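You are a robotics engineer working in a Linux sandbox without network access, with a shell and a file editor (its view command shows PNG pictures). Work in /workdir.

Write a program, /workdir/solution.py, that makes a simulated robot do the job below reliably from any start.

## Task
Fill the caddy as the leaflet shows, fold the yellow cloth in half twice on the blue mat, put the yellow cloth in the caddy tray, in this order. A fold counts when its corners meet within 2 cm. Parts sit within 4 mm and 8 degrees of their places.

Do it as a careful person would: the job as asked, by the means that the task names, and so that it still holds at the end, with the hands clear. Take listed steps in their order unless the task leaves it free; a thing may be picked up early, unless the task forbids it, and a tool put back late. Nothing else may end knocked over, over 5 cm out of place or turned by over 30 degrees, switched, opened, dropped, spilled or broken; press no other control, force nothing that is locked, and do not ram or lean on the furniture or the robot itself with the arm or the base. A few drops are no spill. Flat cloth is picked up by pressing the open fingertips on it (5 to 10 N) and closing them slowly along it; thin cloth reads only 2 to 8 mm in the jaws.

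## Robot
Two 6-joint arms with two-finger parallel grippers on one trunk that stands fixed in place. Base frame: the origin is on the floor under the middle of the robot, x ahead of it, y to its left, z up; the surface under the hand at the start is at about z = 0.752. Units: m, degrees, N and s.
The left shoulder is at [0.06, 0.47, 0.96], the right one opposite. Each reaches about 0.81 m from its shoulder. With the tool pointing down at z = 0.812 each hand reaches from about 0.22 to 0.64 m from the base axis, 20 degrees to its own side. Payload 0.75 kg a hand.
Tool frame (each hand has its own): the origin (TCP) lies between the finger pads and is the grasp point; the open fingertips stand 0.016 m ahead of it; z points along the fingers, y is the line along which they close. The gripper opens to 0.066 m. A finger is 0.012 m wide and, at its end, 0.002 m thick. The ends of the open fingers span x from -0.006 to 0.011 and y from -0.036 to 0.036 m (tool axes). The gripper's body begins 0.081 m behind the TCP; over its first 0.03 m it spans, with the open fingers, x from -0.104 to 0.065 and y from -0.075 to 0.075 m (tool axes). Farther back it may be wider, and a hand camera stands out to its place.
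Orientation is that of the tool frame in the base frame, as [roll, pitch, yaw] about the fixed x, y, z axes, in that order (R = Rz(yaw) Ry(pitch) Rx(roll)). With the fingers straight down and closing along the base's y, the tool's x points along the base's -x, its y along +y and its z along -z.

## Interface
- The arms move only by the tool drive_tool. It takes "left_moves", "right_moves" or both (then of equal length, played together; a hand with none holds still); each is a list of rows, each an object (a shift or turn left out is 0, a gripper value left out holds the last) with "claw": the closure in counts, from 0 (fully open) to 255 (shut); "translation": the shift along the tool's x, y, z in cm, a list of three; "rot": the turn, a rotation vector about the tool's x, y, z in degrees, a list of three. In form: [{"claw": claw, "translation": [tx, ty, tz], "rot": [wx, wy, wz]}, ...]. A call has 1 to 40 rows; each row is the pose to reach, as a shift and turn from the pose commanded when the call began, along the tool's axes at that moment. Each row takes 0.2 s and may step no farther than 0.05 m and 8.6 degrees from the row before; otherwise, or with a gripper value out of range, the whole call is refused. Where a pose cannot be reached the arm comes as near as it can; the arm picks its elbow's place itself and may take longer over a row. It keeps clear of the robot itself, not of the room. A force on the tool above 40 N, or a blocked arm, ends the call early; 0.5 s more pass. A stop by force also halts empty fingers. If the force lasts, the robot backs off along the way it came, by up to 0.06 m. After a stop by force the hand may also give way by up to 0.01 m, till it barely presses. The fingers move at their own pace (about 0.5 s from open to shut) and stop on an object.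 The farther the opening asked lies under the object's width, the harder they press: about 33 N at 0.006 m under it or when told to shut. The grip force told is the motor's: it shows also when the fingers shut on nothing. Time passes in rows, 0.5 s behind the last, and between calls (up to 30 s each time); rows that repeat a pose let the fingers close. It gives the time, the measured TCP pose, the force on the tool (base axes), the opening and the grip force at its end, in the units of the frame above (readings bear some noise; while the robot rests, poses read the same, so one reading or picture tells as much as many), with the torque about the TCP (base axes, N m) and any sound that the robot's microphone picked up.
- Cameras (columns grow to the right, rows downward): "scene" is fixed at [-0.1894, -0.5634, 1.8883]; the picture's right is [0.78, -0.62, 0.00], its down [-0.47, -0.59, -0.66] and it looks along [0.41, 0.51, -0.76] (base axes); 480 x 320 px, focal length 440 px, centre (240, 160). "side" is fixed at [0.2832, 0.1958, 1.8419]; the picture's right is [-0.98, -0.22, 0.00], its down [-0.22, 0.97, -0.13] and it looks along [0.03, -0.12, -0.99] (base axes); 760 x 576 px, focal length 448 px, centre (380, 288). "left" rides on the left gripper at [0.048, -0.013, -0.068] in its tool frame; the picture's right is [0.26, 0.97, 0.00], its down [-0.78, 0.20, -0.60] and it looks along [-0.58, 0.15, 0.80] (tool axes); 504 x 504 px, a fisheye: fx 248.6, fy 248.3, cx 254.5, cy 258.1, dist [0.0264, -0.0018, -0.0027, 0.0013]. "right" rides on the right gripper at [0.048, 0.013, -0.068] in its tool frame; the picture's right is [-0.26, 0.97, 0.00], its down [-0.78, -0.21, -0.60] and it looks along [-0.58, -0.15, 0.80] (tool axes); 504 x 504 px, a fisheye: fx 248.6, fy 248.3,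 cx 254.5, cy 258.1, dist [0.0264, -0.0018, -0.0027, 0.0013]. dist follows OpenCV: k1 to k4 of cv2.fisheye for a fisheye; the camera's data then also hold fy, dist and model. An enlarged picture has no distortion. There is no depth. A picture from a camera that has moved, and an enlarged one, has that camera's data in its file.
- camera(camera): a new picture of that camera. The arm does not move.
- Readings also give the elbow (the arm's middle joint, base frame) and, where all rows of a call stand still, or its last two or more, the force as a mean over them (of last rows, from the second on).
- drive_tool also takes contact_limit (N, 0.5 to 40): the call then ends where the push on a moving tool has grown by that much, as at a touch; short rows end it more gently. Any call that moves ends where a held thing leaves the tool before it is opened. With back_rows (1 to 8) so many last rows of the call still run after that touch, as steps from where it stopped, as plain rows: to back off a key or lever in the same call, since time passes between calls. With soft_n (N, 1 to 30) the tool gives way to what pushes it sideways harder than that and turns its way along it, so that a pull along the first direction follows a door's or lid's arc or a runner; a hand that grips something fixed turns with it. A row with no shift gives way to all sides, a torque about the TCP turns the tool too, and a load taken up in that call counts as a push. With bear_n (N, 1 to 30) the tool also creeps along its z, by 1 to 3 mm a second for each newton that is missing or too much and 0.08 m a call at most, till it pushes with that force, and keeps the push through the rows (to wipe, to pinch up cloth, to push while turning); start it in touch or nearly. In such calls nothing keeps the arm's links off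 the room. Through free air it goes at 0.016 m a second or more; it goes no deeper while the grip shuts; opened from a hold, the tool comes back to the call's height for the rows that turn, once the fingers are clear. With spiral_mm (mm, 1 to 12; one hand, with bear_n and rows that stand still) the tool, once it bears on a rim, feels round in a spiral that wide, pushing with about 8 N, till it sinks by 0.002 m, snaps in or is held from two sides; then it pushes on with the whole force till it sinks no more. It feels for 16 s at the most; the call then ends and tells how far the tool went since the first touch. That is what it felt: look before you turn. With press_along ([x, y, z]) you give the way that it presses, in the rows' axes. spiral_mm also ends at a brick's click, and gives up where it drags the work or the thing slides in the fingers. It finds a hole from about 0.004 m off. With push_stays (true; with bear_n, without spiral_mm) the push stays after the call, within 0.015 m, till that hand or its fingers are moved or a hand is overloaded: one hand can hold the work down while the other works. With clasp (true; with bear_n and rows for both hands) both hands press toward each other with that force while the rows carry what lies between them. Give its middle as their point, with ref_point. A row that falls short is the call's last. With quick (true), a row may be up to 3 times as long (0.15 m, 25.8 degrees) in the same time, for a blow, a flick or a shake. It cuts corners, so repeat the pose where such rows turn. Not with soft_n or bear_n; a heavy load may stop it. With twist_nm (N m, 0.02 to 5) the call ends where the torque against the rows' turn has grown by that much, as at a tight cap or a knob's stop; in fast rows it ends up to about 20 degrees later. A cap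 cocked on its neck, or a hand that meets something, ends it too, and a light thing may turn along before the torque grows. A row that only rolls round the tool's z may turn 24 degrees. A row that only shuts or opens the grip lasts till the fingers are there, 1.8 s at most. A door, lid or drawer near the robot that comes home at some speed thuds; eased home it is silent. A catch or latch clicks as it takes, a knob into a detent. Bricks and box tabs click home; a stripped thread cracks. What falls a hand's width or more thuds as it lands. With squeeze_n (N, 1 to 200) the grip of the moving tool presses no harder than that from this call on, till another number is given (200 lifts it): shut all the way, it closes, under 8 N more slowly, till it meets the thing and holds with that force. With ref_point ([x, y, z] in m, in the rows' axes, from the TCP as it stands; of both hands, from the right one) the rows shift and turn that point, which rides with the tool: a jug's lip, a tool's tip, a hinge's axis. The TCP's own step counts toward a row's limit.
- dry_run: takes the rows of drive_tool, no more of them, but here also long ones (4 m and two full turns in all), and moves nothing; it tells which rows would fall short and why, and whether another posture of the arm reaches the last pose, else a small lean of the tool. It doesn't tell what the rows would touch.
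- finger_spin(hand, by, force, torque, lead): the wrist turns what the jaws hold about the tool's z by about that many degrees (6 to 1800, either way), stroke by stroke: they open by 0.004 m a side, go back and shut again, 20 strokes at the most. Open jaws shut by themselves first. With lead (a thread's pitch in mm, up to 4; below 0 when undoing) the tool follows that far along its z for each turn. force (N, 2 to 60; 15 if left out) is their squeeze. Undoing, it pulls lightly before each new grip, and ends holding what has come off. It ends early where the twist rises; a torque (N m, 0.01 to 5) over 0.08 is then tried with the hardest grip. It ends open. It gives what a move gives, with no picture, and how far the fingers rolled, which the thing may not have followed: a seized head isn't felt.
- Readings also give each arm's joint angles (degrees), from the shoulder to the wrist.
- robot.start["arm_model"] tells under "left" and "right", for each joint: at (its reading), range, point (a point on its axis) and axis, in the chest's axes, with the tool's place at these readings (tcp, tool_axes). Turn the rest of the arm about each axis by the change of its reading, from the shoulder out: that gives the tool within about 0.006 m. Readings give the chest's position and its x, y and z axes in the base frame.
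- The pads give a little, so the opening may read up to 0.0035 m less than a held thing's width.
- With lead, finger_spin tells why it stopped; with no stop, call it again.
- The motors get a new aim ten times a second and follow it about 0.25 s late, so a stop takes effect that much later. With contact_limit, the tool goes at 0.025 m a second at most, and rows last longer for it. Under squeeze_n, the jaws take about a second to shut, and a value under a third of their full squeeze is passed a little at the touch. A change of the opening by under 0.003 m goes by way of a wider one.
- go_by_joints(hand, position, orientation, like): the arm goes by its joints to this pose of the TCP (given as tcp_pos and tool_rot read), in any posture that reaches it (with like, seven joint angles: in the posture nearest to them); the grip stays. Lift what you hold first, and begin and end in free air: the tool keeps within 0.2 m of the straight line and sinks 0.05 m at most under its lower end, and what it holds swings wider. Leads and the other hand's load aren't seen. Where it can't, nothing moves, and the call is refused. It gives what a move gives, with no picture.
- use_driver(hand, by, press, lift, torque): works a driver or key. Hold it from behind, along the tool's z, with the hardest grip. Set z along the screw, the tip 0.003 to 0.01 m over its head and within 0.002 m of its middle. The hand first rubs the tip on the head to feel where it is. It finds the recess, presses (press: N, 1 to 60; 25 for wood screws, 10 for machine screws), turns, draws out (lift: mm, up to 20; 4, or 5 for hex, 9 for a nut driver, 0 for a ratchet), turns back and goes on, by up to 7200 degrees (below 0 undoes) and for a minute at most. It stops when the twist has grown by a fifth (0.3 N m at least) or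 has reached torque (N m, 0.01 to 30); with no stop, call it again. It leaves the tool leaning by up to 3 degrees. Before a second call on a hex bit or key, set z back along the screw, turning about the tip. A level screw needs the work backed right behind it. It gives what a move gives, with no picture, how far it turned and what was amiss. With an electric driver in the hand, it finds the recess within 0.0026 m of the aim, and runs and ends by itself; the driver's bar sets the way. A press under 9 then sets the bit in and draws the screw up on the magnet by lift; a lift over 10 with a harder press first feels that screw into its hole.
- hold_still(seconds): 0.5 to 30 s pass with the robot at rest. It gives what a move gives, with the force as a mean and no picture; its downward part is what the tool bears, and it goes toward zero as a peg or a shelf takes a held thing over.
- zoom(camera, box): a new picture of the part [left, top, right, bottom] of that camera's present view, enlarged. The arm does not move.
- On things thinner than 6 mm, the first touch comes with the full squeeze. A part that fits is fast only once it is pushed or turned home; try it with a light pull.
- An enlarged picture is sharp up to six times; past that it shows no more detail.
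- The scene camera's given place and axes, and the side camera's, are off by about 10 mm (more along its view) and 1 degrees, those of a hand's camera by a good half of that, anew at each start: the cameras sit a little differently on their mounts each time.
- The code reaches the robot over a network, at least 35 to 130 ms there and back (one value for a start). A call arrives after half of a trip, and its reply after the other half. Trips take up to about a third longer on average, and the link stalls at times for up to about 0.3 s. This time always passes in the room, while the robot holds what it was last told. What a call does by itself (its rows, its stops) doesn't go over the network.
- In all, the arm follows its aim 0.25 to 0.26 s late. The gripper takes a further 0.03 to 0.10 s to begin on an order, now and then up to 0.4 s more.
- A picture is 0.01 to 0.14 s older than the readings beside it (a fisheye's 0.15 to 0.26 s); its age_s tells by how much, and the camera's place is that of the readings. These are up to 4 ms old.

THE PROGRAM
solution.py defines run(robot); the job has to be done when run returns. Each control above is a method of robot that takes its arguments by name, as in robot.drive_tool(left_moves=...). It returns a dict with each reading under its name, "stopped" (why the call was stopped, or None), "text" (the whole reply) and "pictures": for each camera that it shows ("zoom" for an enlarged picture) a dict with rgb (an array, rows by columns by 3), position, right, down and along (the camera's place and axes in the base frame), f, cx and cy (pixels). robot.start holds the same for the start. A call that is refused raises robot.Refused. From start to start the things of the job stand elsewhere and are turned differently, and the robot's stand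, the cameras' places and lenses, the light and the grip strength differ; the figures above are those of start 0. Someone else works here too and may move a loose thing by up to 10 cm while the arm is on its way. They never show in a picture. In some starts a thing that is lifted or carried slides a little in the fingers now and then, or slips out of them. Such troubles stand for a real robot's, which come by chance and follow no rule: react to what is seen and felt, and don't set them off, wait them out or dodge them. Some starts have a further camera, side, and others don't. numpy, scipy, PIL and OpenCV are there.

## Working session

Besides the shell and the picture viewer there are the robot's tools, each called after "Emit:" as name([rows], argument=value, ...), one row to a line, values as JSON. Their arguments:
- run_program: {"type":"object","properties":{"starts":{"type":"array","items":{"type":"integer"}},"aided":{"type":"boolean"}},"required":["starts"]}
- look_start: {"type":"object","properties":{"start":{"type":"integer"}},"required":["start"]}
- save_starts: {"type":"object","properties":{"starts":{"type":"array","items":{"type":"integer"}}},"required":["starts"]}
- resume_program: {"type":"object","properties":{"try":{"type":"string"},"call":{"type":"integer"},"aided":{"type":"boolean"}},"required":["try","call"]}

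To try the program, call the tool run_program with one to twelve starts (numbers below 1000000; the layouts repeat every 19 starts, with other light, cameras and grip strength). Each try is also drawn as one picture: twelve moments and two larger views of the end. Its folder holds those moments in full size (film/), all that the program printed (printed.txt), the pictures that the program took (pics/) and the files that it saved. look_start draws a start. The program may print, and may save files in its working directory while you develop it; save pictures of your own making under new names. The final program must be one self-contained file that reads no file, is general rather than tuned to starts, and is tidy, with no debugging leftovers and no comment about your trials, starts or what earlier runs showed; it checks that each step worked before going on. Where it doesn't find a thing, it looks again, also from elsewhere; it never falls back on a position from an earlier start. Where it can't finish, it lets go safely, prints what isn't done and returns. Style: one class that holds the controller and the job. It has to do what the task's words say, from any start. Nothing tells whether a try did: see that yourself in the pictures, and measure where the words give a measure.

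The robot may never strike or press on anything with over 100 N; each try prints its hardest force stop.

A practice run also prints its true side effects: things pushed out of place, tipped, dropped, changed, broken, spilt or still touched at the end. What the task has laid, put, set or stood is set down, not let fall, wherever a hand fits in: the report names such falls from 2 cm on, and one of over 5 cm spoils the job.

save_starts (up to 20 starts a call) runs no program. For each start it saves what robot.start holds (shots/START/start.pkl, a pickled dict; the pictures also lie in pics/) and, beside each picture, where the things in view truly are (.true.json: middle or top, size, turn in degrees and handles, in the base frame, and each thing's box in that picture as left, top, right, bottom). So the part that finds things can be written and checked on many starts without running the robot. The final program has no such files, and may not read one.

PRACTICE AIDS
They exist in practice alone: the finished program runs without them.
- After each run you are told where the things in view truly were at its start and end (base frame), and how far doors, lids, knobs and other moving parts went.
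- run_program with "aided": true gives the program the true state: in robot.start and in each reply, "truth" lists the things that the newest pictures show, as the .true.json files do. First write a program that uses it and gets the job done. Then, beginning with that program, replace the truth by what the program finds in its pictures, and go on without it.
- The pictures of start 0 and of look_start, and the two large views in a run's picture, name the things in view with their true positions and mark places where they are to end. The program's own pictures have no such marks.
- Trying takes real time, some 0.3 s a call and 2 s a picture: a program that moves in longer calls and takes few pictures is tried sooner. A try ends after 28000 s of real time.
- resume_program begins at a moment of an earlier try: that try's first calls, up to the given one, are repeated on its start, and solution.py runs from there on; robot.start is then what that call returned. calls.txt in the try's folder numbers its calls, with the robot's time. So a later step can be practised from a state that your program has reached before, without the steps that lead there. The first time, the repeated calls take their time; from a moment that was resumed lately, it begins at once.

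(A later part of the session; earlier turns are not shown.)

```bash
cd /workdir; cat src/a_head.py src/d_arm.py src/z_run.py
```

```text
"""Fill the cleaning caddy, fold the yellow cloth twice on the mat and put it in the tray.

All positions are in the mat's frame: the origin lies under the middle of the mat, x points away
from the robot, y to its left and z is the height above the floor. The hand cameras see the mat's
edges, and from them each arm learns how its true pose differs from its readings.
"""
from contextlib import suppress
from types import SimpleNamespace

import cv2
import numpy as np
from scipy import ndimage
from scipy.optimize import least_squares
from scipy.spatial.transform import Rotation

HANDS = ("left", "right")
SIDE = {"left": 1, "right": -1}
JOINTS = [0, 1, 3, 4, 5, 6]
UP = np.array([0.0, 0.0, 1.0])

TABLE_TOP, MAT_TOP, MAT_HALF, MAT_ROUND = 0.750, 0.752, 0.184, 0.0155
CLOTH_SIDE, SEEN_SIDE, CORNER_SPAN, LEAST_SPAN, FOLD_Y = 0.29, 0.284, 0.272, 0.227, 0.015
LAYER, GRIP_GAP = 0.002, 0.0005
FULL_GAP, TIP_AHEAD, TIP_CORNER = 0.066, 0.016, 0.0058
WRIST_BEHIND, WRIST_REACH, ARM_LENGTH, ELBOW_OFFSET, TRUNK_ROOM = 0.2, 0.575, 0.606, 0.197, 0.235

# The middle of a hand camera's free view, in the tool's axes.
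SIGHT = np.array([-0.2, 0.0, 1.0])

# Stiffness of each joint in N m per radian, and half the band in which it sticks.
STIFFNESS = np.array([43, 265, 227, 10.4, 37, 10.4])
FRICTION = np.radians([0.22, 0.62, 0.38, 0.10, 0.08, 0.22])

# Prior of an arm's pose error: joint zeros, base shift and tilt, tool shift and tilt, outward shift.
ERROR_MEAN = np.r_[np.zeros(8), -0.002, np.zeros(4), -0.002, 0, 0, -0.0023]
ERROR_SPREAD = np.r_[np.radians([3, 0.3, 0.7, 2.2, 1.3, 2.2]), 0.025, 0.025, 0.003, np.radians([0.3, 0.3]),
                     0.002, 0.002, 0.0012, np.radians([0.4, 0.4]), 0.0008]


class CaddyJob:
    """The controller of the two arms and the job that it does with them."""

    def __init__(self, robot):
        self.robot = robot
        self.now = robot.start
        self.to_mat = (np.eye(3), np.zeros(3))
        self.arm = {hand: self.new_arm(hand) for hand in HANDS}
        self.seen, self.placed, self.balked, self.caddy, self.grasp = {}, [], [], None, None
        self.heap, self.cloth_at = np.zeros((0, 3)), np.array([0.05, 0.3])
        self.take(robot.start)

    # Arm model

    def new_arm(self, hand):
        model, chest = self.now["arm_model"][hand], np.array(self.now["chest position"])
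        position, axes = self.reading(hand)
        camera = self.now["pictures"][hand]
        eye = axes.T @ (camera["position"] - position)
        angles = np.radians(model["at"])[JOINTS]
        return SimpleNamespace(
            zero=angles, axes=unit(np.array(model["axis"])[JOINTS]),
            points=np.array(model["point"])[JOINTS] + chest, tcp=np.array(model["tcp"]) + chest,
            frame=Rotation.from_matrix(np.transpose(model["tool_axes"])).as_matrix(),
            limits=np.radians(model["range"])[JOINTS], q=angles, slack=np.zeros(6),
            error=ERROR_MEAN.copy(), doubt=np.diag(ERROR_SPREAD ** 2),
            view=camera, gain=np.float32(1), eye_read=eye, eye=eye, eye_axes=axes.T @ self.camera_axes(camera))

    @staticmethod
    def camera_axes(picture):
        return Rotation.from_matrix(np.stack([picture[k] for k in ("right", "down", "along")], 1)).as_matrix()

    def reading(self, hand):
        axes = Rotation.from_euler("xyz", self.now[hand + "_tool_rot"], degrees=True).as_matrix()
        return np.array(self.now[hand + "_tcp_pos"]), axes

    def forward(self, hand, q):
        """Tool position, axes and Jacobian in the base frame, as the motors would read them."""
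        arm = self.arm[hand]
        turn, shift = np.eye(3), np.zeros(3)
        axes, points = np.zeros((6, 3)), np.zeros((6, 3))
        for k in range(6):
            axes[k], points[k] = turn @ arm.axes[k], turn @ arm.points[k] + shift
            step = rot(axes[k] * (q[k] - arm.zero[k]))
            turn, shift = step @ turn, step @ (shift - points[k]) + points[k]
        position = turn @ arm.tcp + shift
        return position, turn @ arm.frame, np.r_[np.cross(axes, position - points).T, axes.T]

    def expected(self, hand, q):
        """Pose without errors in the mat's frame, its Jacobian, and how the error terms move it."""
        position, axes, jacobian = self.forward(hand, q)
        turn, shift = self.to_mat
        lever, axes, none = turn @ (position - self.arm[hand].points[1]), turn @ axes, np.zeros((3, 3))
        jacobian = np.r_[turn @ jacobian[:3], turn @ jacobian[3:]]
        terms = np.c_[jacobian, np.r_[np.eye(3), none], np.r_[np.cross(np.eye(3), lever).T, np.eye(3)][:, :2],
                      np.r_[axes, none], np.r_[none, axes][:, :2],
                      np.r_[unit((lever - WRIST_BEHIND * axes[:, 2])[:2]), np.zeros(4)]]
        return turn @ position + shift, axes, jacobian, terms

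    def true_pose(self, hand, q):
        position, axes, jacobian, terms = self.expected(hand, q)
        twist = terms @ self.arm[hand].error
        return position + twist[:3], rot(twist[3:]) @ axes, jacobian

    def pose(self, hand):
        """Best knowledge of where the tool truly is."""
        return self.true_pose(hand, self.arm[hand].q)[:2]

    @staticmethod
    def solve(model, position, axes, q):
        """Joint angles at which a model takes a pose, and by how much it misses."""
        for _ in range(25):
            here, held, jacobian = model(q)
            miss = np.r_[position - here, turn_of(axes @ held.T)]
            if np.abs(miss).max() < 3e-5:
                break
            q = q + np.clip(np.linalg.solve(jacobian.T @ jacobian + 1e-5 * np.eye(6), jacobian.T @ miss), -0.4, 0.4)
        return q, np.abs(miss).max()

    def shoulder(self, hand):
        return self.to_mat[0] @ self.arm[hand].points[1] + self.to_mat[1] + self.arm[hand].error[6:9]

    def outward(self, hand, point):
        """Heading from the shoulder to a point."""
        return heading(point[:2] - self.shoulder(hand)[:2])

    def reach(self, hand, point):
        """Level distance from the shoulder to a point."""
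        return np.linalg.norm(point[:2] - self.shoulder(hand)[:2])

    def lean(self, hand, point, toward=None, most=60):
        """The least tilt towards a heading with which the tool reaches a point, or None."""
        toward = self.outward(hand, point) if toward is None else toward
        for tilt in range(0, most + 1):
            if np.linalg.norm(point - WRIST_BEHIND * frame(toward, tilt)[:, 2] - self.shoulder(hand)) < WRIST_REACH:
                return tilt
        return None

    def note(self, hand, position, axes, guess):
        """Follow a new reading of the tool's pose."""
        self.arm[hand].q = self.solve(lambda q: self.forward(hand, q), position, axes, guess)[0]

    def take(self, reply):
        self.now = reply
        for hand in HANDS:
            self.note(hand, *self.reading(hand), np.radians(reply[hand + "_joint angles"])[JOINTS])

    def gap(self, hand):
        return self.now[hand + "_finger_gap"]

    # Motion

    def aim(self, hand, q, slack):
        """The pose to command so that the joints come to rest at q against sag and friction."""
        position, axes, _ = self.forward(hand, q)
        stretch = np.linalg.norm((position - 0.12 * axes[:, 2] - self.arm[hand].points[1])[:2]) - 0.45
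        sag = np.radians([0, -1.1 - 3.5 * stretch, -0.3, 0, -0.2, 0])
        return self.forward(hand, q + sag + slack)[:2]

    def joint_path(self, hand, poses, q=None):
        """Joint angles for each of a row of true poses."""
        arm = self.arm[hand]
        path = [arm.q if q is None else q]
        for position, axes in poses:
            q, miss = self.solve(lambda angles: self.true_pose(hand, angles), position, axes, path[-1])
            if miss > 0.002 or (q < arm.limits[:, 0] + 0.02).any() or (q > arm.limits[:, 1] - 0.02).any():
                raise RuntimeError(f"the {hand} hand cannot reach {np.round(position, 3)}")
            path.append(q)
        return path[1:]

    def spaced(self, paths, pace):
        """Poses along straight lines through the hands' way points, one per row, eased at the ends."""
        points = {hand: [self.pose(hand)] + list(path) for hand, path in paths.items()}
        costs = np.max([[max(np.linalg.norm(b[0] - a[0]) / pace,
                             np.degrees(np.linalg.norm(turn_of(b[1] @ a[1].T))) / min(6.5, 220 * pace), 1e-6)
                         for a, b in zip(path, path[1:])] for path in points.values()], 0)
        weights = np.ones(int(costs.sum()) + 2)
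        weights[[0, -1]] = 0.5
        marks = np.interp(np.cumsum(weights) / weights.sum() * costs.sum(), np.r_[0, np.cumsum(costs)],
                          np.arange(len(costs) + 1))
        result = {hand: [] for hand in paths}
        for hand, path in points.items():
            for mark in marks:
                k = min(int(mark), len(costs) - 1)
                (a, first), (b, second), share = path[k], path[k + 1], mark - k
                result[hand].append((a + share * (b - a), rot(share * turn_of(second @ first.T)) @ first))
        return result

    def drive(self, paths, gaps=None, pushes=None, **options):
        """One call through rows of joint angles, openings and downward pushes; tells if it ran to its end."""
        plans, moves = {}, {}
        for hand, path in paths.items():
            arm = self.arm[hand]
            origin, axes = self.aim(hand, arm.q, arm.slack)
            slack, rows = np.clip(arm.slack, -FRICTION, FRICTION), []
            for k, (before, q) in enumerate(zip([arm.q] + path, path)):
                slack = np.clip(slack + 8 * (q - before), -FRICTION, FRICTION)
                push = 0 if pushes is None else pushes[k]
                load = (push if np.ndim(push) else -push * UP) @ self.forward(hand, q)[2][:3] / STIFFNESS
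                position, turned = self.aim(hand, q, slack + load)
                rows.append({"translation": (100 * axes.T @ (position - origin)).tolist(),
                             "rot": np.degrees(turn_of(axes.T @ turned)).tolist()})
                if gaps is not None:
                    rows[-1]["claw"] = claw(gaps[k])
            plans[hand], moves[hand + "_moves"] = (arm.q, path[-1], slack + load), rows
        self.take(self.robot.drive_tool(**moves, **options))
        short = self.now["stopped"] or any(np.linalg.norm(self.true_pose(hand, path[-1])[0] - self.pose(hand)[0]) > 0.03
                                           for hand, path in paths.items())
        for hand, (before, goal, slack) in plans.items():
            arm = self.arm[hand]
            sliding = np.abs(arm.q - before) > np.radians(0.15)
            if short:
                arm.slack = np.clip(slack, -FRICTION, FRICTION)
            elif pushes is not None:
                arm.slack = goal + slack - arm.q
            else:
                arm.slack = np.where(sliding, slack, np.clip(goal + slack - arm.q, -FRICTION, FRICTION))
        return not short

    def play(self, paths, rest=0, gap=None, **options):
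        """Drive through joint paths of any length, then rest for some rows."""
        paths = {hand: path + path[-1:] * rest for hand, path in paths.items()}
        return all(self.drive({hand: path[first:first + 40] for hand, path in paths.items()},
                              None if gap is None else [gap] * 40, **options)
                   for first in range(0, len(next(iter(paths.values()))), 40))

    def follow(self, paths, pace=0.035, **options):
        """Move one or both hands straight through way points; pace is the length of a row."""
        return self.play({hand: self.joint_path(hand, poses) for hand, poses in self.spaced(paths, pace).items()},
                         **options)

    def posture(self, hand, position, axes):
        """Joint angles for a pose with the forearm unrolled, the wrist bent up or down as needed."""
        wrist = position - WRIST_BEHIND * axes[:, 2] - self.shoulder(hand)
        span = min(np.linalg.norm(wrist), 0.6)
        rise, bend = np.arcsin(wrist[2] / np.linalg.norm(wrist)), np.arccos(span / ARM_LENGTH)
        pitch = np.arctan2(axes[2, 2], axes[:2, 2] @ unit(wrist[:2]))
        guess = np.array([np.radians(heading(wrist)) * self.arm[hand].axes[0, 2],
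                          np.pi / 2 - ELBOW_OFFSET - rise - bend, 2 * bend + ELBOW_OFFSET, 0, rise - bend - pitch, 0])
        return self.joint_path(hand, [(position, axes)], guess)[0]

    def move(self, hand, position, axes=None, **options):
        return self.follow({hand: [(position, self.pose(hand)[1] if axes is None else axes)]}, **options)

    def settle(self, goals, within=0.001, tries=3):
        """Correct what friction has left between the hands and their goals."""
        for _ in range(tries):
            off = {hand: [goal] for hand, goal in goals.items()
                   if np.linalg.norm(self.pose(hand)[0] - goal[0]) > within
                   or np.linalg.norm(turn_of(self.pose(hand)[1] @ goal[1].T)) > 10 * within}
            if not off:
                return
            self.follow(off, pace=0.01, rest=1)

    def jaws(self, hands, gap, rows=1, **options):
        """Take the fingers to an opening over so many rows, with the arms still."""
        moves = {hand + "_moves": [{"claw": claw(g)} for g in np.linspace(self.gap(hand), gap, rows + 1)[1:]]
                 for hand in hands}
        self.take(self.robot.drive_tool(**moves, **options))

    # Seeing

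    def snap(self, camera, box=None):
        if box is None:
            picture = dict(self.robot.camera(camera=camera)["pictures"][camera])
        else:
            picture = dict(self.robot.zoom(camera=camera, box=[int(round(b)) for b in box])["pictures"]["zoom"])
        picture.update(image=cv2.GaussianBlur(picture["rgb"].astype(np.float32), (0, 0), 0.8), camera=camera,
                       eye=np.array(picture["position"]), axes=self.camera_axes(picture))
        if camera in HANDS:
            arm = self.arm[camera]
            axes = picture["axes"] @ arm.eye_axes.T
            self.note(camera, picture["eye"] - axes @ arm.eye_read, axes, arm.q)
            picture["image"] *= arm.gain
            picture.update(gap=self.gap(camera), labels=colour_labels(picture["image"]))
            self.place_eye(picture, *self.pose(camera))
        return picture

    def place_eye(self, picture, position, axes):
        arm = self.arm[picture["camera"]]
        picture.update(eye=position + axes @ arm.eye, axes=axes @ arm.eye_axes, tool=(position, axes))

    def look(self, hand, box=None):
        """A picture from a hand whose pose has been corrected by the mat's edges in it."""
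        picture = self.snap(hand, box)
        self.learn_pose(picture)
        return picture

    def learn_pose(self, picture):
        """Kalman update of an arm's pose error from the mat's edges."""
        hand, edge = picture["camera"], mat_edge(picture["image"])
        arm = self.arm[hand]
        picture["edge_fit"] = 0.0
        if len(edge) < 60:
            return
        edge = edge[::len(edge) // 250 + 1]
        position, axes, _, terms = self.expected(hand, arm.q)
        prior = terms @ arm.error
        spread = terms @ arm.doubt @ terms.T + np.diag([3e-4] * 3 + [1e-3] * 3) ** 2
        root = np.linalg.cholesky(spread)
        seen = rays(picture, edge) @ picture["axes"]

        def misfit(x):
            twist = prior + root @ x
            self.place_eye(picture, position + twist[:3], rot(twist[3:]) @ axes)
            way = seen @ picture["axes"].T
            steep = np.maximum(-way[:, 2], 0.05)
            reach = (picture["eye"][2] - MAT_TOP) / steep
            off = box_distance(picture["eye"][:2] + way[:, :2] * reach[:, None], MAT_HALF, MAT_ROUND)
            return off / reach * np.sqrt(steep) * 250

        x, weight = np.zeros(6), np.sqrt(12 / len(edge)) / 0.15
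        for scale in (30, 8, 2, 0.6):
            def residuals(y):
                off = misfit(y)
                return np.r_[weight * np.sign(off) * scale * np.sqrt(np.log1p((off / scale) ** 2)), y]
            fit = least_squares(residuals, x, method="lm", max_nfev=120)
            x = fit.x
        picture["edge_fit"] = np.mean(np.abs(misfit(x)) < 0.8)
        picture["surprise"] = np.linalg.norm(x)
        if picture["edge_fit"] < 0.6 or picture["surprise"] > 9:
            picture["edge_fit"] = 0.0
            misfit(np.zeros(6))
            return
        gain = arm.doubt @ terms.T @ np.linalg.inv(spread)
        left_over = root @ np.linalg.inv(fit.jac.T @ fit.jac) @ root.T
        arm.error = arm.error + gain @ root @ x
        arm.doubt = arm.doubt - gain @ (spread - left_over) @ gain.T

    def learn_eye(self, hand):
        """Find the hand camera's true place from the two fingertips as seen against the mat."""
        arm = self.arm[hand]
        picture = self.snap(hand, [105, 100, 405, 400])
        image = picture["image"]
        red, _, blue = np.moveaxis(image * MAT_COLOUR / np.median(image[mat_mask(image)], 0), -1, 0)
        dark = opened((blue < 69) & (blue - red < 22) & (red - blue < 8))
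        rows, columns = np.nonzero(sum(blobs(dark, 4000), np.zeros(dark.shape)))
        way = rays(picture, np.c_[columns, rows]) @ picture["tool"][1]
        slope = way[:, :2] / way[:, 2:]
        ahead = np.array([TIP_CORNER, 0, TIP_AHEAD]) - arm.eye_read
        across = slope[:, 1] - ahead[1] / ahead[2]
        tips = []
        for side in (-1, 1):
            near = slope[(side * across > 0) & (slope[:, 0] < -0.15)]
            if not len(near):
                return False
            tips.append(near[np.argmax(near[:, 0] - side * near[:, 1])])
        depth = (self.gap(hand) + 0.0002) / (tips[1][1] - tips[0][1])
        eye = np.array([TIP_CORNER, 0, TIP_AHEAD]) - depth * np.r_[np.mean(tips, 0), 1]
        if np.linalg.norm(eye - arm.eye_read) > 0.035 or abs(tips[1][0] - tips[0][0]) > 0.04:
            return False
        arm.eye = eye
        return True


    # The whole job

    def work(self):
        """Do the steps in their order, end with the hands clear, and print what is not done."""
        steps = [("getting ready", self.get_ready), ("filling the caddy", self.fill_caddy),
                 ("folding the cloth and putting it in the tray", self.fold_and_stow)]
        while steps:
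            try:
                steps[0][1]()
            except (RuntimeError, self.robot.Refused) as trouble:
                print(f"{trouble}; not done: {', '.join(name for name, _ in steps)}")
                break
            del steps[0]
        with suppress(RuntimeError, self.robot.Refused):
            self.put_cloth_down()


def run(robot):
    CaddyJob(robot).work()
```

```bash
cd /workdir; cat dev/e37.py dev/cl4.py dev/mock2.py dev/build.sh; cat dev/dbg.py
```

```text
import re
def print(*a): say('ERR',*[str(x)[:200] for x in a])
CaddyJob.attempts=24;CaddyJob.slip=0;CaddyJob.slips=[];CaddyJob.order=None
traced('scoop',lambda j,r,h,xy,u,*a:(r,mm(xy).round().tolist(),round(heading(u)),'tilt',int(np.degrees(np.arccos(-j.pose(h)[1][2,2]))),j.gap(h),j.now[h+'_gripper_force'],'slip',mm(j.slips).round().astype(int).tolist(),a[1:]))
traced('stretch',lambda j,r,*a:(int(mm(r)),int(mm(j.span()))));traced('hanging_length',lambda j,r,*a:int(mm(r)))
traced('fold_once',lambda j,r,*a:(r,[(mm(t.xy).round().astype(int).tolist(),int(t.angle)) for t in j.trailing[1]],'held',[int(t.angle) for t in j.trailing[0]],[round(float(flaw(t)),1) for t in j.trailing]))
traced('folded',lambda j,r,*a:(r is not None,mm(j.measured[0]).round().tolist(),float(mm(j.measured[1]))))
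traced('fetch');traced('even_corner',lambda j,r,*a:int(mm(min(r,0.999))));traced('stroke',lambda j,r,h,c,u,s,l:mm(s).round().astype(int).tolist())
def rel(j,tag,fresh=False):
    if fresh and j.truth: C=np.array(j.truth['yellow cloth']['own_corners'])-j.origin()
    elif fresh: return
    else: C=cl(j,tag=tag)
    if j.order is None or C is None: return
    C=C[j.order];f=lambda v:'(%d,%d,%d)'%tuple(mm(v).round())
    if abs(C[0,1]-C[3,1])>0.15: say('REL',tag,'L',f(C[1]-C[0]),'R',f(C[2]-C[3]))
    else: say('REL',tag,*[f(c-C[0]) for c in C[1:]],'max',int(mm(np.linalg.norm(C[:,None]-C,axis=-1).max())))
    return C
def after(name,fn):
    base=getattr(Dbg,name)
    def f(j,*a,**k):
        r=base(j,*a,**k);fn(j,tag=name);return r
    setattr(Dbg,name,f)
for n in('draw_out','spread','fold_once','put_cloth_down'): after(n,cl)
for n in('fold_again','stow'): after(n,rel)
_lo=Dbg.lay_on
def lo(j,*a):
    C=cl(j,tag='_lay')
    if C is not None:
        k=np.argsort(C[:,2]);b=k[:2][np.argsort(-C[k[:2],1])];t=k[2:][np.argsort(-C[k[2:],1])];j.order=[b[0],t[0],t[1],b[1]]
    _lo(j,*a)
Dbg.lay_on=lo
def peek(j,tag):
    j.close_up('right',j.tip('right'),0.085);say('%6.1f peek %s -> 0 p%d'%(j.now['time_s'],tag,len(j.pics)-1))
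_re=Dbg.release
def re_(j,*a,**k):
    if traceback.extract_stack()[-2].name in('fold_again','stow'): peek(j,'end');rel(j,'_held',True)
    _re(j,*a,**k)
Dbg.release=re_
_ll=Dbg.look_at_layers
def ll(j,hand,corner,outs,layers):
    r=_ll(j,hand,corner,outs,layers);n=len(j.pics)-1;tag='one' if layers==2 else 'raw';j.pics[n]['corners']=rel(j,tag,True)
    say('%6.1f shots %s -> 0 p%d'%(j.now['time_s'],tag,n));say('SEEN',hand[0],mm(outs@(r[0]-r[1])).round().astype(int).tolist(),int(mm(r[2])));return r
Dbg.look_at_layers=ll
_fo=Dbg.folded
def fo(j,picture,rim,folds):
    j.close_up(j.pics[-1]['camera'],at(rim.mean(0),MAT_TOP),0.2/folds+0.01);say('%6.1f peek whole%d -> 0 p%d'%(j.now['time_s'],folds,len(j.pics)-1))
    return _fo(j,picture,rim,folds)
Dbg.folded=fo
_ts=Dbg.take_side
def ts(j,ends,way,*a):
    r=_ts(j,ends,way,*a);peek(j,'grip%d'%(4 if way==CLOTH_SIDE/4 else 2));rel(j,'_grip',True);return r
Dbg.take_side=ts
_la=Dbg.look_at
def la(j,*a):
    return _la(j,*a)
Dbg.look_at=la
STARTS=[260,261,262,263,264,265,266,267,268,269,270,271]
END=[(0.9,0.003,0.014),(1,0,0)]
PEELS={'dl':[(0.12,0.022,0.008),(0.34,0.06,0.012),(0.52,0.06,0.025),(0.78,0.025,0.028)]+END,
 'dh':[(0.12,0.022,0.008),(0.34,0.06,0.015),(0.52,0.04,0.075),(0.74,0.012,0.048)]+END,
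 'ml':[(0.12,0.014,0.008),(0.3,0.033,0.012),(0.52,0.03,0.03),(0.78,0.012,0.03)]+END,
 'sl':[(0.12,0,0.008),(0.34,0,0.012),(0.52,0,0.025),(0.78,0,0.028)]+END,
 'sh':[(0.12,0,0.035),(0.3,0,0.07),(0.5,0,0.09),(0.74,0,0.048)]+END}
def variants(j):
    m=re.search(r'start(\d+)',os.getcwd());n=int(m.group(1));k=STARTS.index(n) if n in STARTS else n%12
    w=[0.05,0.062,0.038][k%3];s=[0.002,0.0028][k//2%2];j.grips=[(w,0.027,s),(w+0.005,0.028,s+0.0007),(w-0.005,0.03,s+0.0007)];j.lead=0.004;j.stow_stack=[0.004,0.0055][k%2]
    j.trials=[('dl','sl','ml','dh'),('dh','sh','sl','dl'),('sl','dh','dl','ml'),('ml','dl','sh','dh')][k//3];j.peel=PEELS[j.trials[0]]
    say('VARIANT',n,os.getcwd(),'two',w,s,*j.trials,'four',j.stow_stack)
_po=Dbg.peel_over
def shot(j,point,label):
    j.close_up('left',point,0.12);n=len(j.pics)-1;j.pics[n]['label']=label;j.pics[n]['end']=point;j.pics[n]['tip']=j.tip('right')
    say('%6.1f peek trial -> 0 p%d'%(j.now['time_s'],n),'TRIAL',label);rel(j,'_trial',True)
def po(j,start,end,yaws):
    j.move('left',np.array([-0.07,0.27,0.93]),frame(-90,42),rest=1);far=along(heading(end-start)-90)
    for k,name in enumerate(j.trials):
        if k:
            j.carry({'right':[(start+sh*(end-start)+z*UP,yaws[0]) for sh,z in((0.85,0.04),(0.5,0.115),(0.15,0.05),(0,0.01),(-0.03,0))]},pace=0.03,rest=1)
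            shot(j,start+[0.02,0.04,0],'back')
        j.peel=PEELS[name][:2];_po(j,start,end,yaws);shot(j,start+[0.03,0.06,0],name+' mid')
        j.peel=PEELS[name][2:];_po(j,start,end,yaws);shot(j,end+[0.02,-0.04,0],name+' end')
    j.park('left');j.trials=j.trials[::-1][:2]
Dbg.peel_over=po
def experiment(j):
    if not j.placed:
        j.get_ready();j.fill_caddy();j.park(*HANDS);j.checkpoint('filled');j.dump();os.rename('log.pkl','items.pkl');del j.pics[:]
    variants(j);cl(j,tag='start');j.fold_and_stow();j.park(*HANDS);rel(j,'end')
    if j.now['time_s']-j.t0<200:
        j.fetch(*j.find_cloth(),0);j.fold_and_stow();rel(j,'end')
_fc=Dbg.find_cloth
def fc(j,*a):
    j.t0=getattr(j,'t0',j.now['time_s'])
    if j.now['time_s']-j.t0>(640 if a and a[0]<0.35 else 400): raise TimeoutError
    return _fc(j,*a)
Dbg.find_cloth=fc
def cl(j,c=(0.0,0.06),half=0.28,tag='',keep=False):
    j.top(c,half)
    if not keep: j.pics.pop()
    if not j.truth: return
    c=j.truth['yellow cloth'];C=np.array(c['own_corners'])-j.origin();D=np.linalg.norm(C[:,None]-C,axis=-1)
    say('  cloth',tag,mm(C).round().astype(int).tolist(),'d',mm(D[np.triu_indices(4,1)]).round().astype(int).tolist(),c['lies_open'],c['top_z']);return C

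from mock import *
CaddyJob.attempts=7;CaddyJob.lead=0.006;CaddyJob.roll=35;CaddyJob.twist=70;CaddyJob.balked=[];CaddyJob.ledge=np.zeros(2);CaddyJob.stow_stack=0.004;CaddyJob.peel=[(0.12,0.022,0.008),(0.34,0.06,0.012),(0.52,0.06,0.025),(0.78,0.025,0.028),(0.9,0.003,0.014),(1,0,0)];CaddyJob.grips=[(0.062,0.027,0.002)];CaddyJob.force={2:10,4:5};CaddyJob.inset=0.016;CaddyJob.neat=0.03;CaddyJob.stow_bite=0.03;CaddyJob.step={1:0.002,2:0.002,4:0.004};CaddyJob.iron=0;CaddyJob.profile=[(-0.17,0.06),(-0.11,0.04),(-0.03,0.018),(0,0)]
class M2(Mock):
    robot=SimpleNamespace(Refused=KeyError)
    def drive(s,paths,*a,**k):
        r=super().drive(paths,*a,**k);s.low('apart',hands_apart(s.pose('left'),s.pose('right')));return r
    def draw_out(s,xy,away,goal):
        super().draw_out(xy,away,goal);w=55 if goal[1]<0.05 else -30;B=goal-0.016*along(w);s.poly=B+np.array([[0,0],0.29*along(w-22),0.36*along(w),0.16*along(w+45)]) if xy[1]>0.2 or w>0 else np.array([B,B+0.29*along(-56),[0.1,0.0],[0.04,0.2]])
    def low(s,k,v):
        if v<s.worst.get(k,(9e9,))[0]: s.worst[k]=(round(float(v),3),'.'.join(dict.fromkeys(f.name for f in traceback.extract_stack()[2:-1] if f.name not in('drive','play','follow','follow_apart','carry_poses','<genexpr>'))))
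    def fold_once(s,e):
        r=super().fold_once(e);s.poly=rect(-0.142,0.003 if r else 0.085,FOLD_Y-0.145,FOLD_Y+0.145,s.skew);return r
    def fold_again(s,c):
        s.pulled=0.10;r=super().fold_again(c)
        if r: s.poly=rect(-0.142,0.003,s.pulled-0.145,s.pulled,s.skew)
        return r
    def take_side(s,e,l,*a):
        r=super().take_side(e,l,*a);l=4 if l==CLOTH_SIDE/4 else 2;s.calls=getattr(s,'calls',0)+1
        if l==2 and s.calls==1: s.now['right_finger_gap']=0.0017
        if l==2 and s.calls>1: s.now['right_finger_gap']=0.003;s.poly=rect(-0.142,0.003,s.pulled-0.2,s.pulled,s.skew)
        return r
    def look_at_layers(s,*a):
        o,t,k=super().look_at_layers(*a);s.looks=getattr(s,'looks',0)+1;return o,t+(s.looks%2)*np.array([0.006,-0.01]),k
    def locate_caddy(s):
        s.make_room('right');return s.look_at('right',np.array([-0.03,-0.27]),0.38,40)
    def stow(s,c):
        super().stow(c);s.poly=rect(-0.1375,0.0075,-0.3825,-0.2375)
    def hanging_length(s):
        s.move("right",np.array([-0.17,-0.36,0.92]),frame(70,20),rest=2,gap=FULL_GAP);T=s.shoulder('right')[:2]+[0.31,0.44];s.poly=T+np.array([[0,0],0.07*along(30),0.3*along(65),0.3*along(80),0.07*along(115)]);return s.drop
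    def trail(s,y,span,drop,end):
        CaddyJob.trail(s,y,span,drop,end);s.poly=np.array([[-0.08,y],[0.05,y-0.17],[0.05,y+0.17]]) if drop<0.25 else rect(end-0.242,end+0.05,y-0.145,y+0.145,s.skew)
    def put_cloth_down(s):
        print("  in",[f.name for f in traceback.extract_tb(sys.exc_info()[2])][:5]);super().put_cloth_down()
if __name__=='__main__':
  for shift,drop,skew in(((0,0),0.36,4),((0,0.05),0.4,-4),((-0.05,-0.05),0.3,5),((-0.05,0.05),0.39,0)):
    for what in 'fs':
      j=M2(np.array(shift));j.robot=M2.robot;j.drop=drop;j.skew=skew;j.cloth_at=np.array([0.05,0.3])
      try:
        j.poly=np.array([[0,0.376],[0.008,0.272],[0.193,0.209],[0.197,0.414]])
        if what=='f': j.fold_and_stow()
        else: j.poor_rounds=j.good_rounds=0;j.fold_once(j.spread(*j.find_cloth(),0))
        print('ok',what,round(j.t))
      except Exception as e: print("FAIL",e,[f.name for f in traceback.extract_tb(sys.exc_info()[2])][:6])
      print(shift,{k:v for k,v in j.worst.items() if v[0]<dict(room=0.004,apart=0.02,J6=12,J7=25).get(k,0.003)})
#!/bin/bash
# usage: build.sh experiment.py ...
cd /workdir; cat $(ls src/*.py | grep -v z_run) dev/dbg.py "$@" > solution.py; mkdir -p /tmp/chk; cd /tmp/chk; python3 -c "import runpy;runpy.run_path('/workdir/solution.py');print('LOAD OK')"
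python3 /workdir/dev/lint.py

import pickle, os, time, traceback
np.set_printoptions(precision=4, suppress=True, linewidth=200)
OUT = open('out.txt', 'w')
def say(*a): OUT.write(' '.join(map(str, a)) + '\n'); OUT.flush()
def mm(v): return np.round(np.asarray(v) * 1000, 1)
class Dbg(CaddyJob):
    n = 0; pics = []; truth = None
    def snap(self, camera, box=None):
        p = super().snap(camera, box)
        p['q'] = self.arm[camera].q.copy() if camera in HANDS else None
        p['n'] = len(self.pics); p['t'] = self.now['time_s']; self.pics.append(p)
        if len(self.pics) > 4: self.pics[-5] = {k: v for k, v in self.pics[-5].items() if k not in ('image', 'labels', 'known')}
        return p
    def take(self, reply):
        super().take(reply)
        if reply.get('truth'): self.truth = {**(self.truth or {}), **{t['name']: t for t in reply['truth']}}
        if reply.get('stopped'): say('   stopped', reply['time_s'], reply['stopped'][:90])
    def drive(self, paths, *a, **o):
        ok = super().drive(paths, *a, **o)
        for h, P in paths.items():
            miss = np.linalg.norm(self.true_pose(h, P[-1])[0] - self.pose(h)[0])
            if ok and miss > 0.03: say('   MISS', h, mm(miss), self.now['text'][:160].replace('\n', ' '))
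        return ok
    def learn_pose(self, p):
        a = self.pose(p['camera']); super().learn_pose(p); b = self.pose(p['camera'])
        if p['edge_fit'] < 0.8 or np.linalg.norm(b[0] - a[0]) > 0.003: say('   look', p['n'], p['camera'], 'fit %.2f sur %.1f' % (p['edge_fit'], p.get('surprise', 0)), 'd', mm(b[0] - a[0]), np.degrees(turn_of(b[1] @ a[1].T)).round(2))
    def origin(self): return at(self.truth['blue mat']['top'], 0)
    def show(self, h, tag=''):
        r = self.now; say(tag, 't', r['time_s'], h, mm(self.pose(h)[0]), 'F', r[h + '_force'], 'gap', r[h + '_finger_gap'], r[h + '_gripper_force'])
    def top(self, c=(0, 0), half=0.27, cam='side', z=0.76):
        cam = cam if cam in self.fixed else 'scene'; p = self.fixed[cam]; P = at(c, z); P = self.to_mat[0].T @ (P - self.to_mat[1])
        d = P - p['position']; z = d @ p['along']; u = p['f'] * (d @ p['right']) / z + p['cx']; v = p['f'] * (d @ p['down']) / z + p['cy']; k = p['f'] * half / z
        H, W = p['rgb'].shape[:2]
        return self.snap(cam, [max(0, u - k), max(0, v - k), min(W, u + k), min(H, v + k)])
    def checkpoint(self, name):
        self.take(self.robot.hold_still(seconds=0.5))
        d = {k: v for k, v in self.__dict__.items() if k not in ('robot', 'now')}
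        d.pop('last_fit', 0); pickle.dump(d, open(f'ck_{name}.pkl', 'wb')); say('CHECKPOINT', name, self.now['time_s'])
    @classmethod
    def begin(cls, robot, ck=None):
        if robot.start['time_s'] > 0:
            import glob
            for f in sorted(glob.glob('/workdir/runs/*/out.txt')):
                for l in open(f):
                    w = l.split()
                    if w[:1] == ['CHECKPOINT'] and abs(float(w[2]) - robot.start['time_s']) < 0.051:
                        g = os.path.dirname(f) + f'/ck_{w[1]}.pkl'; d = pickle.load(open(g, 'rb')); k = cls.__new__(cls); k.__dict__.update(d)
                        if all(np.abs(d['arm'][h].q - np.radians(robot.start[h + '_joint angles'])[JOINTS]).max() < 0.01 for h in HANDS): ck = g
            say('FROM', ck)
        if ck is None:
            j = cls(robot); j.fixed = {k: v for k, v in robot.start['pictures'].items() if k not in HANDS}; return j
        j = cls.__new__(cls); j.__dict__.update(pickle.load(open(ck, 'rb'))); j.robot = robot; j.take(robot.start)
        j.placed = [i for i in ITEMS if i.name in [o.name for o in j.placed]]
        for h in HANDS:
            if not hasattr(j.arm[h], 'view'): j.arm[h].view = dict(rgb=np.zeros((504, 504, 3), np.uint8), f=248.6, fy=248.3, cx=254.5, cy=258.1, dist=[0.0264, -0.0018, -0.0027, 0.0013], model='fisheye')
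        return j
    def dump(self):
        pickle.dump(dict(pics=[{k: v for k, v in p.items() if k not in ('image', 'labels', 'known')} for p in self.pics], arm=self.arm, to_mat=self.to_mat, truth=self.truth), open('log.pkl', 'wb'))
def run(robot):
    j = None
    try: j = Dbg.begin(robot, globals().get('CK')); experiment(j)
    except Exception: say(traceback.format_exc()[-1800:])
    try: j.dump()
    except Exception: say(traceback.format_exc()[-600:])
NAMES=dict(zip([i.name for i in ITEMS],['screen mist bottle','dusting brush','swab box','lens pen','dropper bottle']))
def traced(name,fmt=None):
    base=getattr(CaddyJob,name)
    def f(self,*a,**k):
        r=base(self,*a,**k);say('%6.1f'%self.now['time_s'],name,*[getattr(x,'name',x) for x in a if isinstance(x,(str,SimpleNamespace))],'->',fmt(self,r,*a) if fmt else r,'p%d'%(len(self.pics)-1));return r
    setattr(Dbg,name,f)
def true_of(j,item):
    t=(j.truth or {}).get(NAMES[item.name]);return None if t is None else np.array(t['centre'])-j.origin()
def f_grasp(j,r,h,item):
    if r is None: return 'LOST gap %.4f'%j.gap(h)
    p=r;pose=p['known'][0][1];sc=j.last_fit[1][0] if j.last_fit[0] is p else -1;p['fit']=(item.name,pose);t=true_of(j,item)
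    return 'sc %.2f gap %.1f foot %s tilt %s'%(sc,j.gap(h)*1000,mm(j.grasp[0]),np.degrees(j.grasp[1][:2,2]).round(1))+('' if t is None else ' err %s T%s'%(mm(pose[0]+pose[1][:,2]*item.height/2-t),j.truth[NAMES[item.name]]['tilt']))
Dbg.last_fit=(None,)
traced('in_socket');traced('next_step',lambda j,r,it:(r[0],r[1] and mm(r[1][0]).round().tolist(),'from',mm(j.seen[it.name][0]).round().tolist(),'up' if is_upright(j.seen[it.name]) else 'LYING'))
traced('enter_socket',lambda j,r,it:(r,mm(getattr(j,'seat_miss',0)).tolist()))
traced('check_grasp',f_grasp)
traced('pick',lambda j,r,h,it,g:(r,mm(j.pose(h)[0]).round().tolist(),round(heading(j.pose(h)[1][:,1])-90),mm(j.grasp[0]).tolist() if r else None,j.gap(h)))
for n in('survey',): traced(n)
traced('insert',lambda j,r,it:(r,round(float(getattr(j,'caddy_score',0)),2),mm(j.socket(it)[0]).tolist()))
traced('locate_caddy',lambda j,r:(mm(j.caddy[0]).tolist(),round(heading(j.caddy[1][:,0]),2)))
traced('let_go',lambda j,r,h,it:mm(compose(j.at_release,j.had)[0]).tolist() if j.had else None);traced('items_in_place',lambda j,r:len(r));traced('give_up_item')
_lg=Dbg.let_go
def lg(j,h,*a): j.at_release=j.pose(h);j.had=j.grasp;return _lg(j,h,*a)
Dbg.let_go=lg
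```

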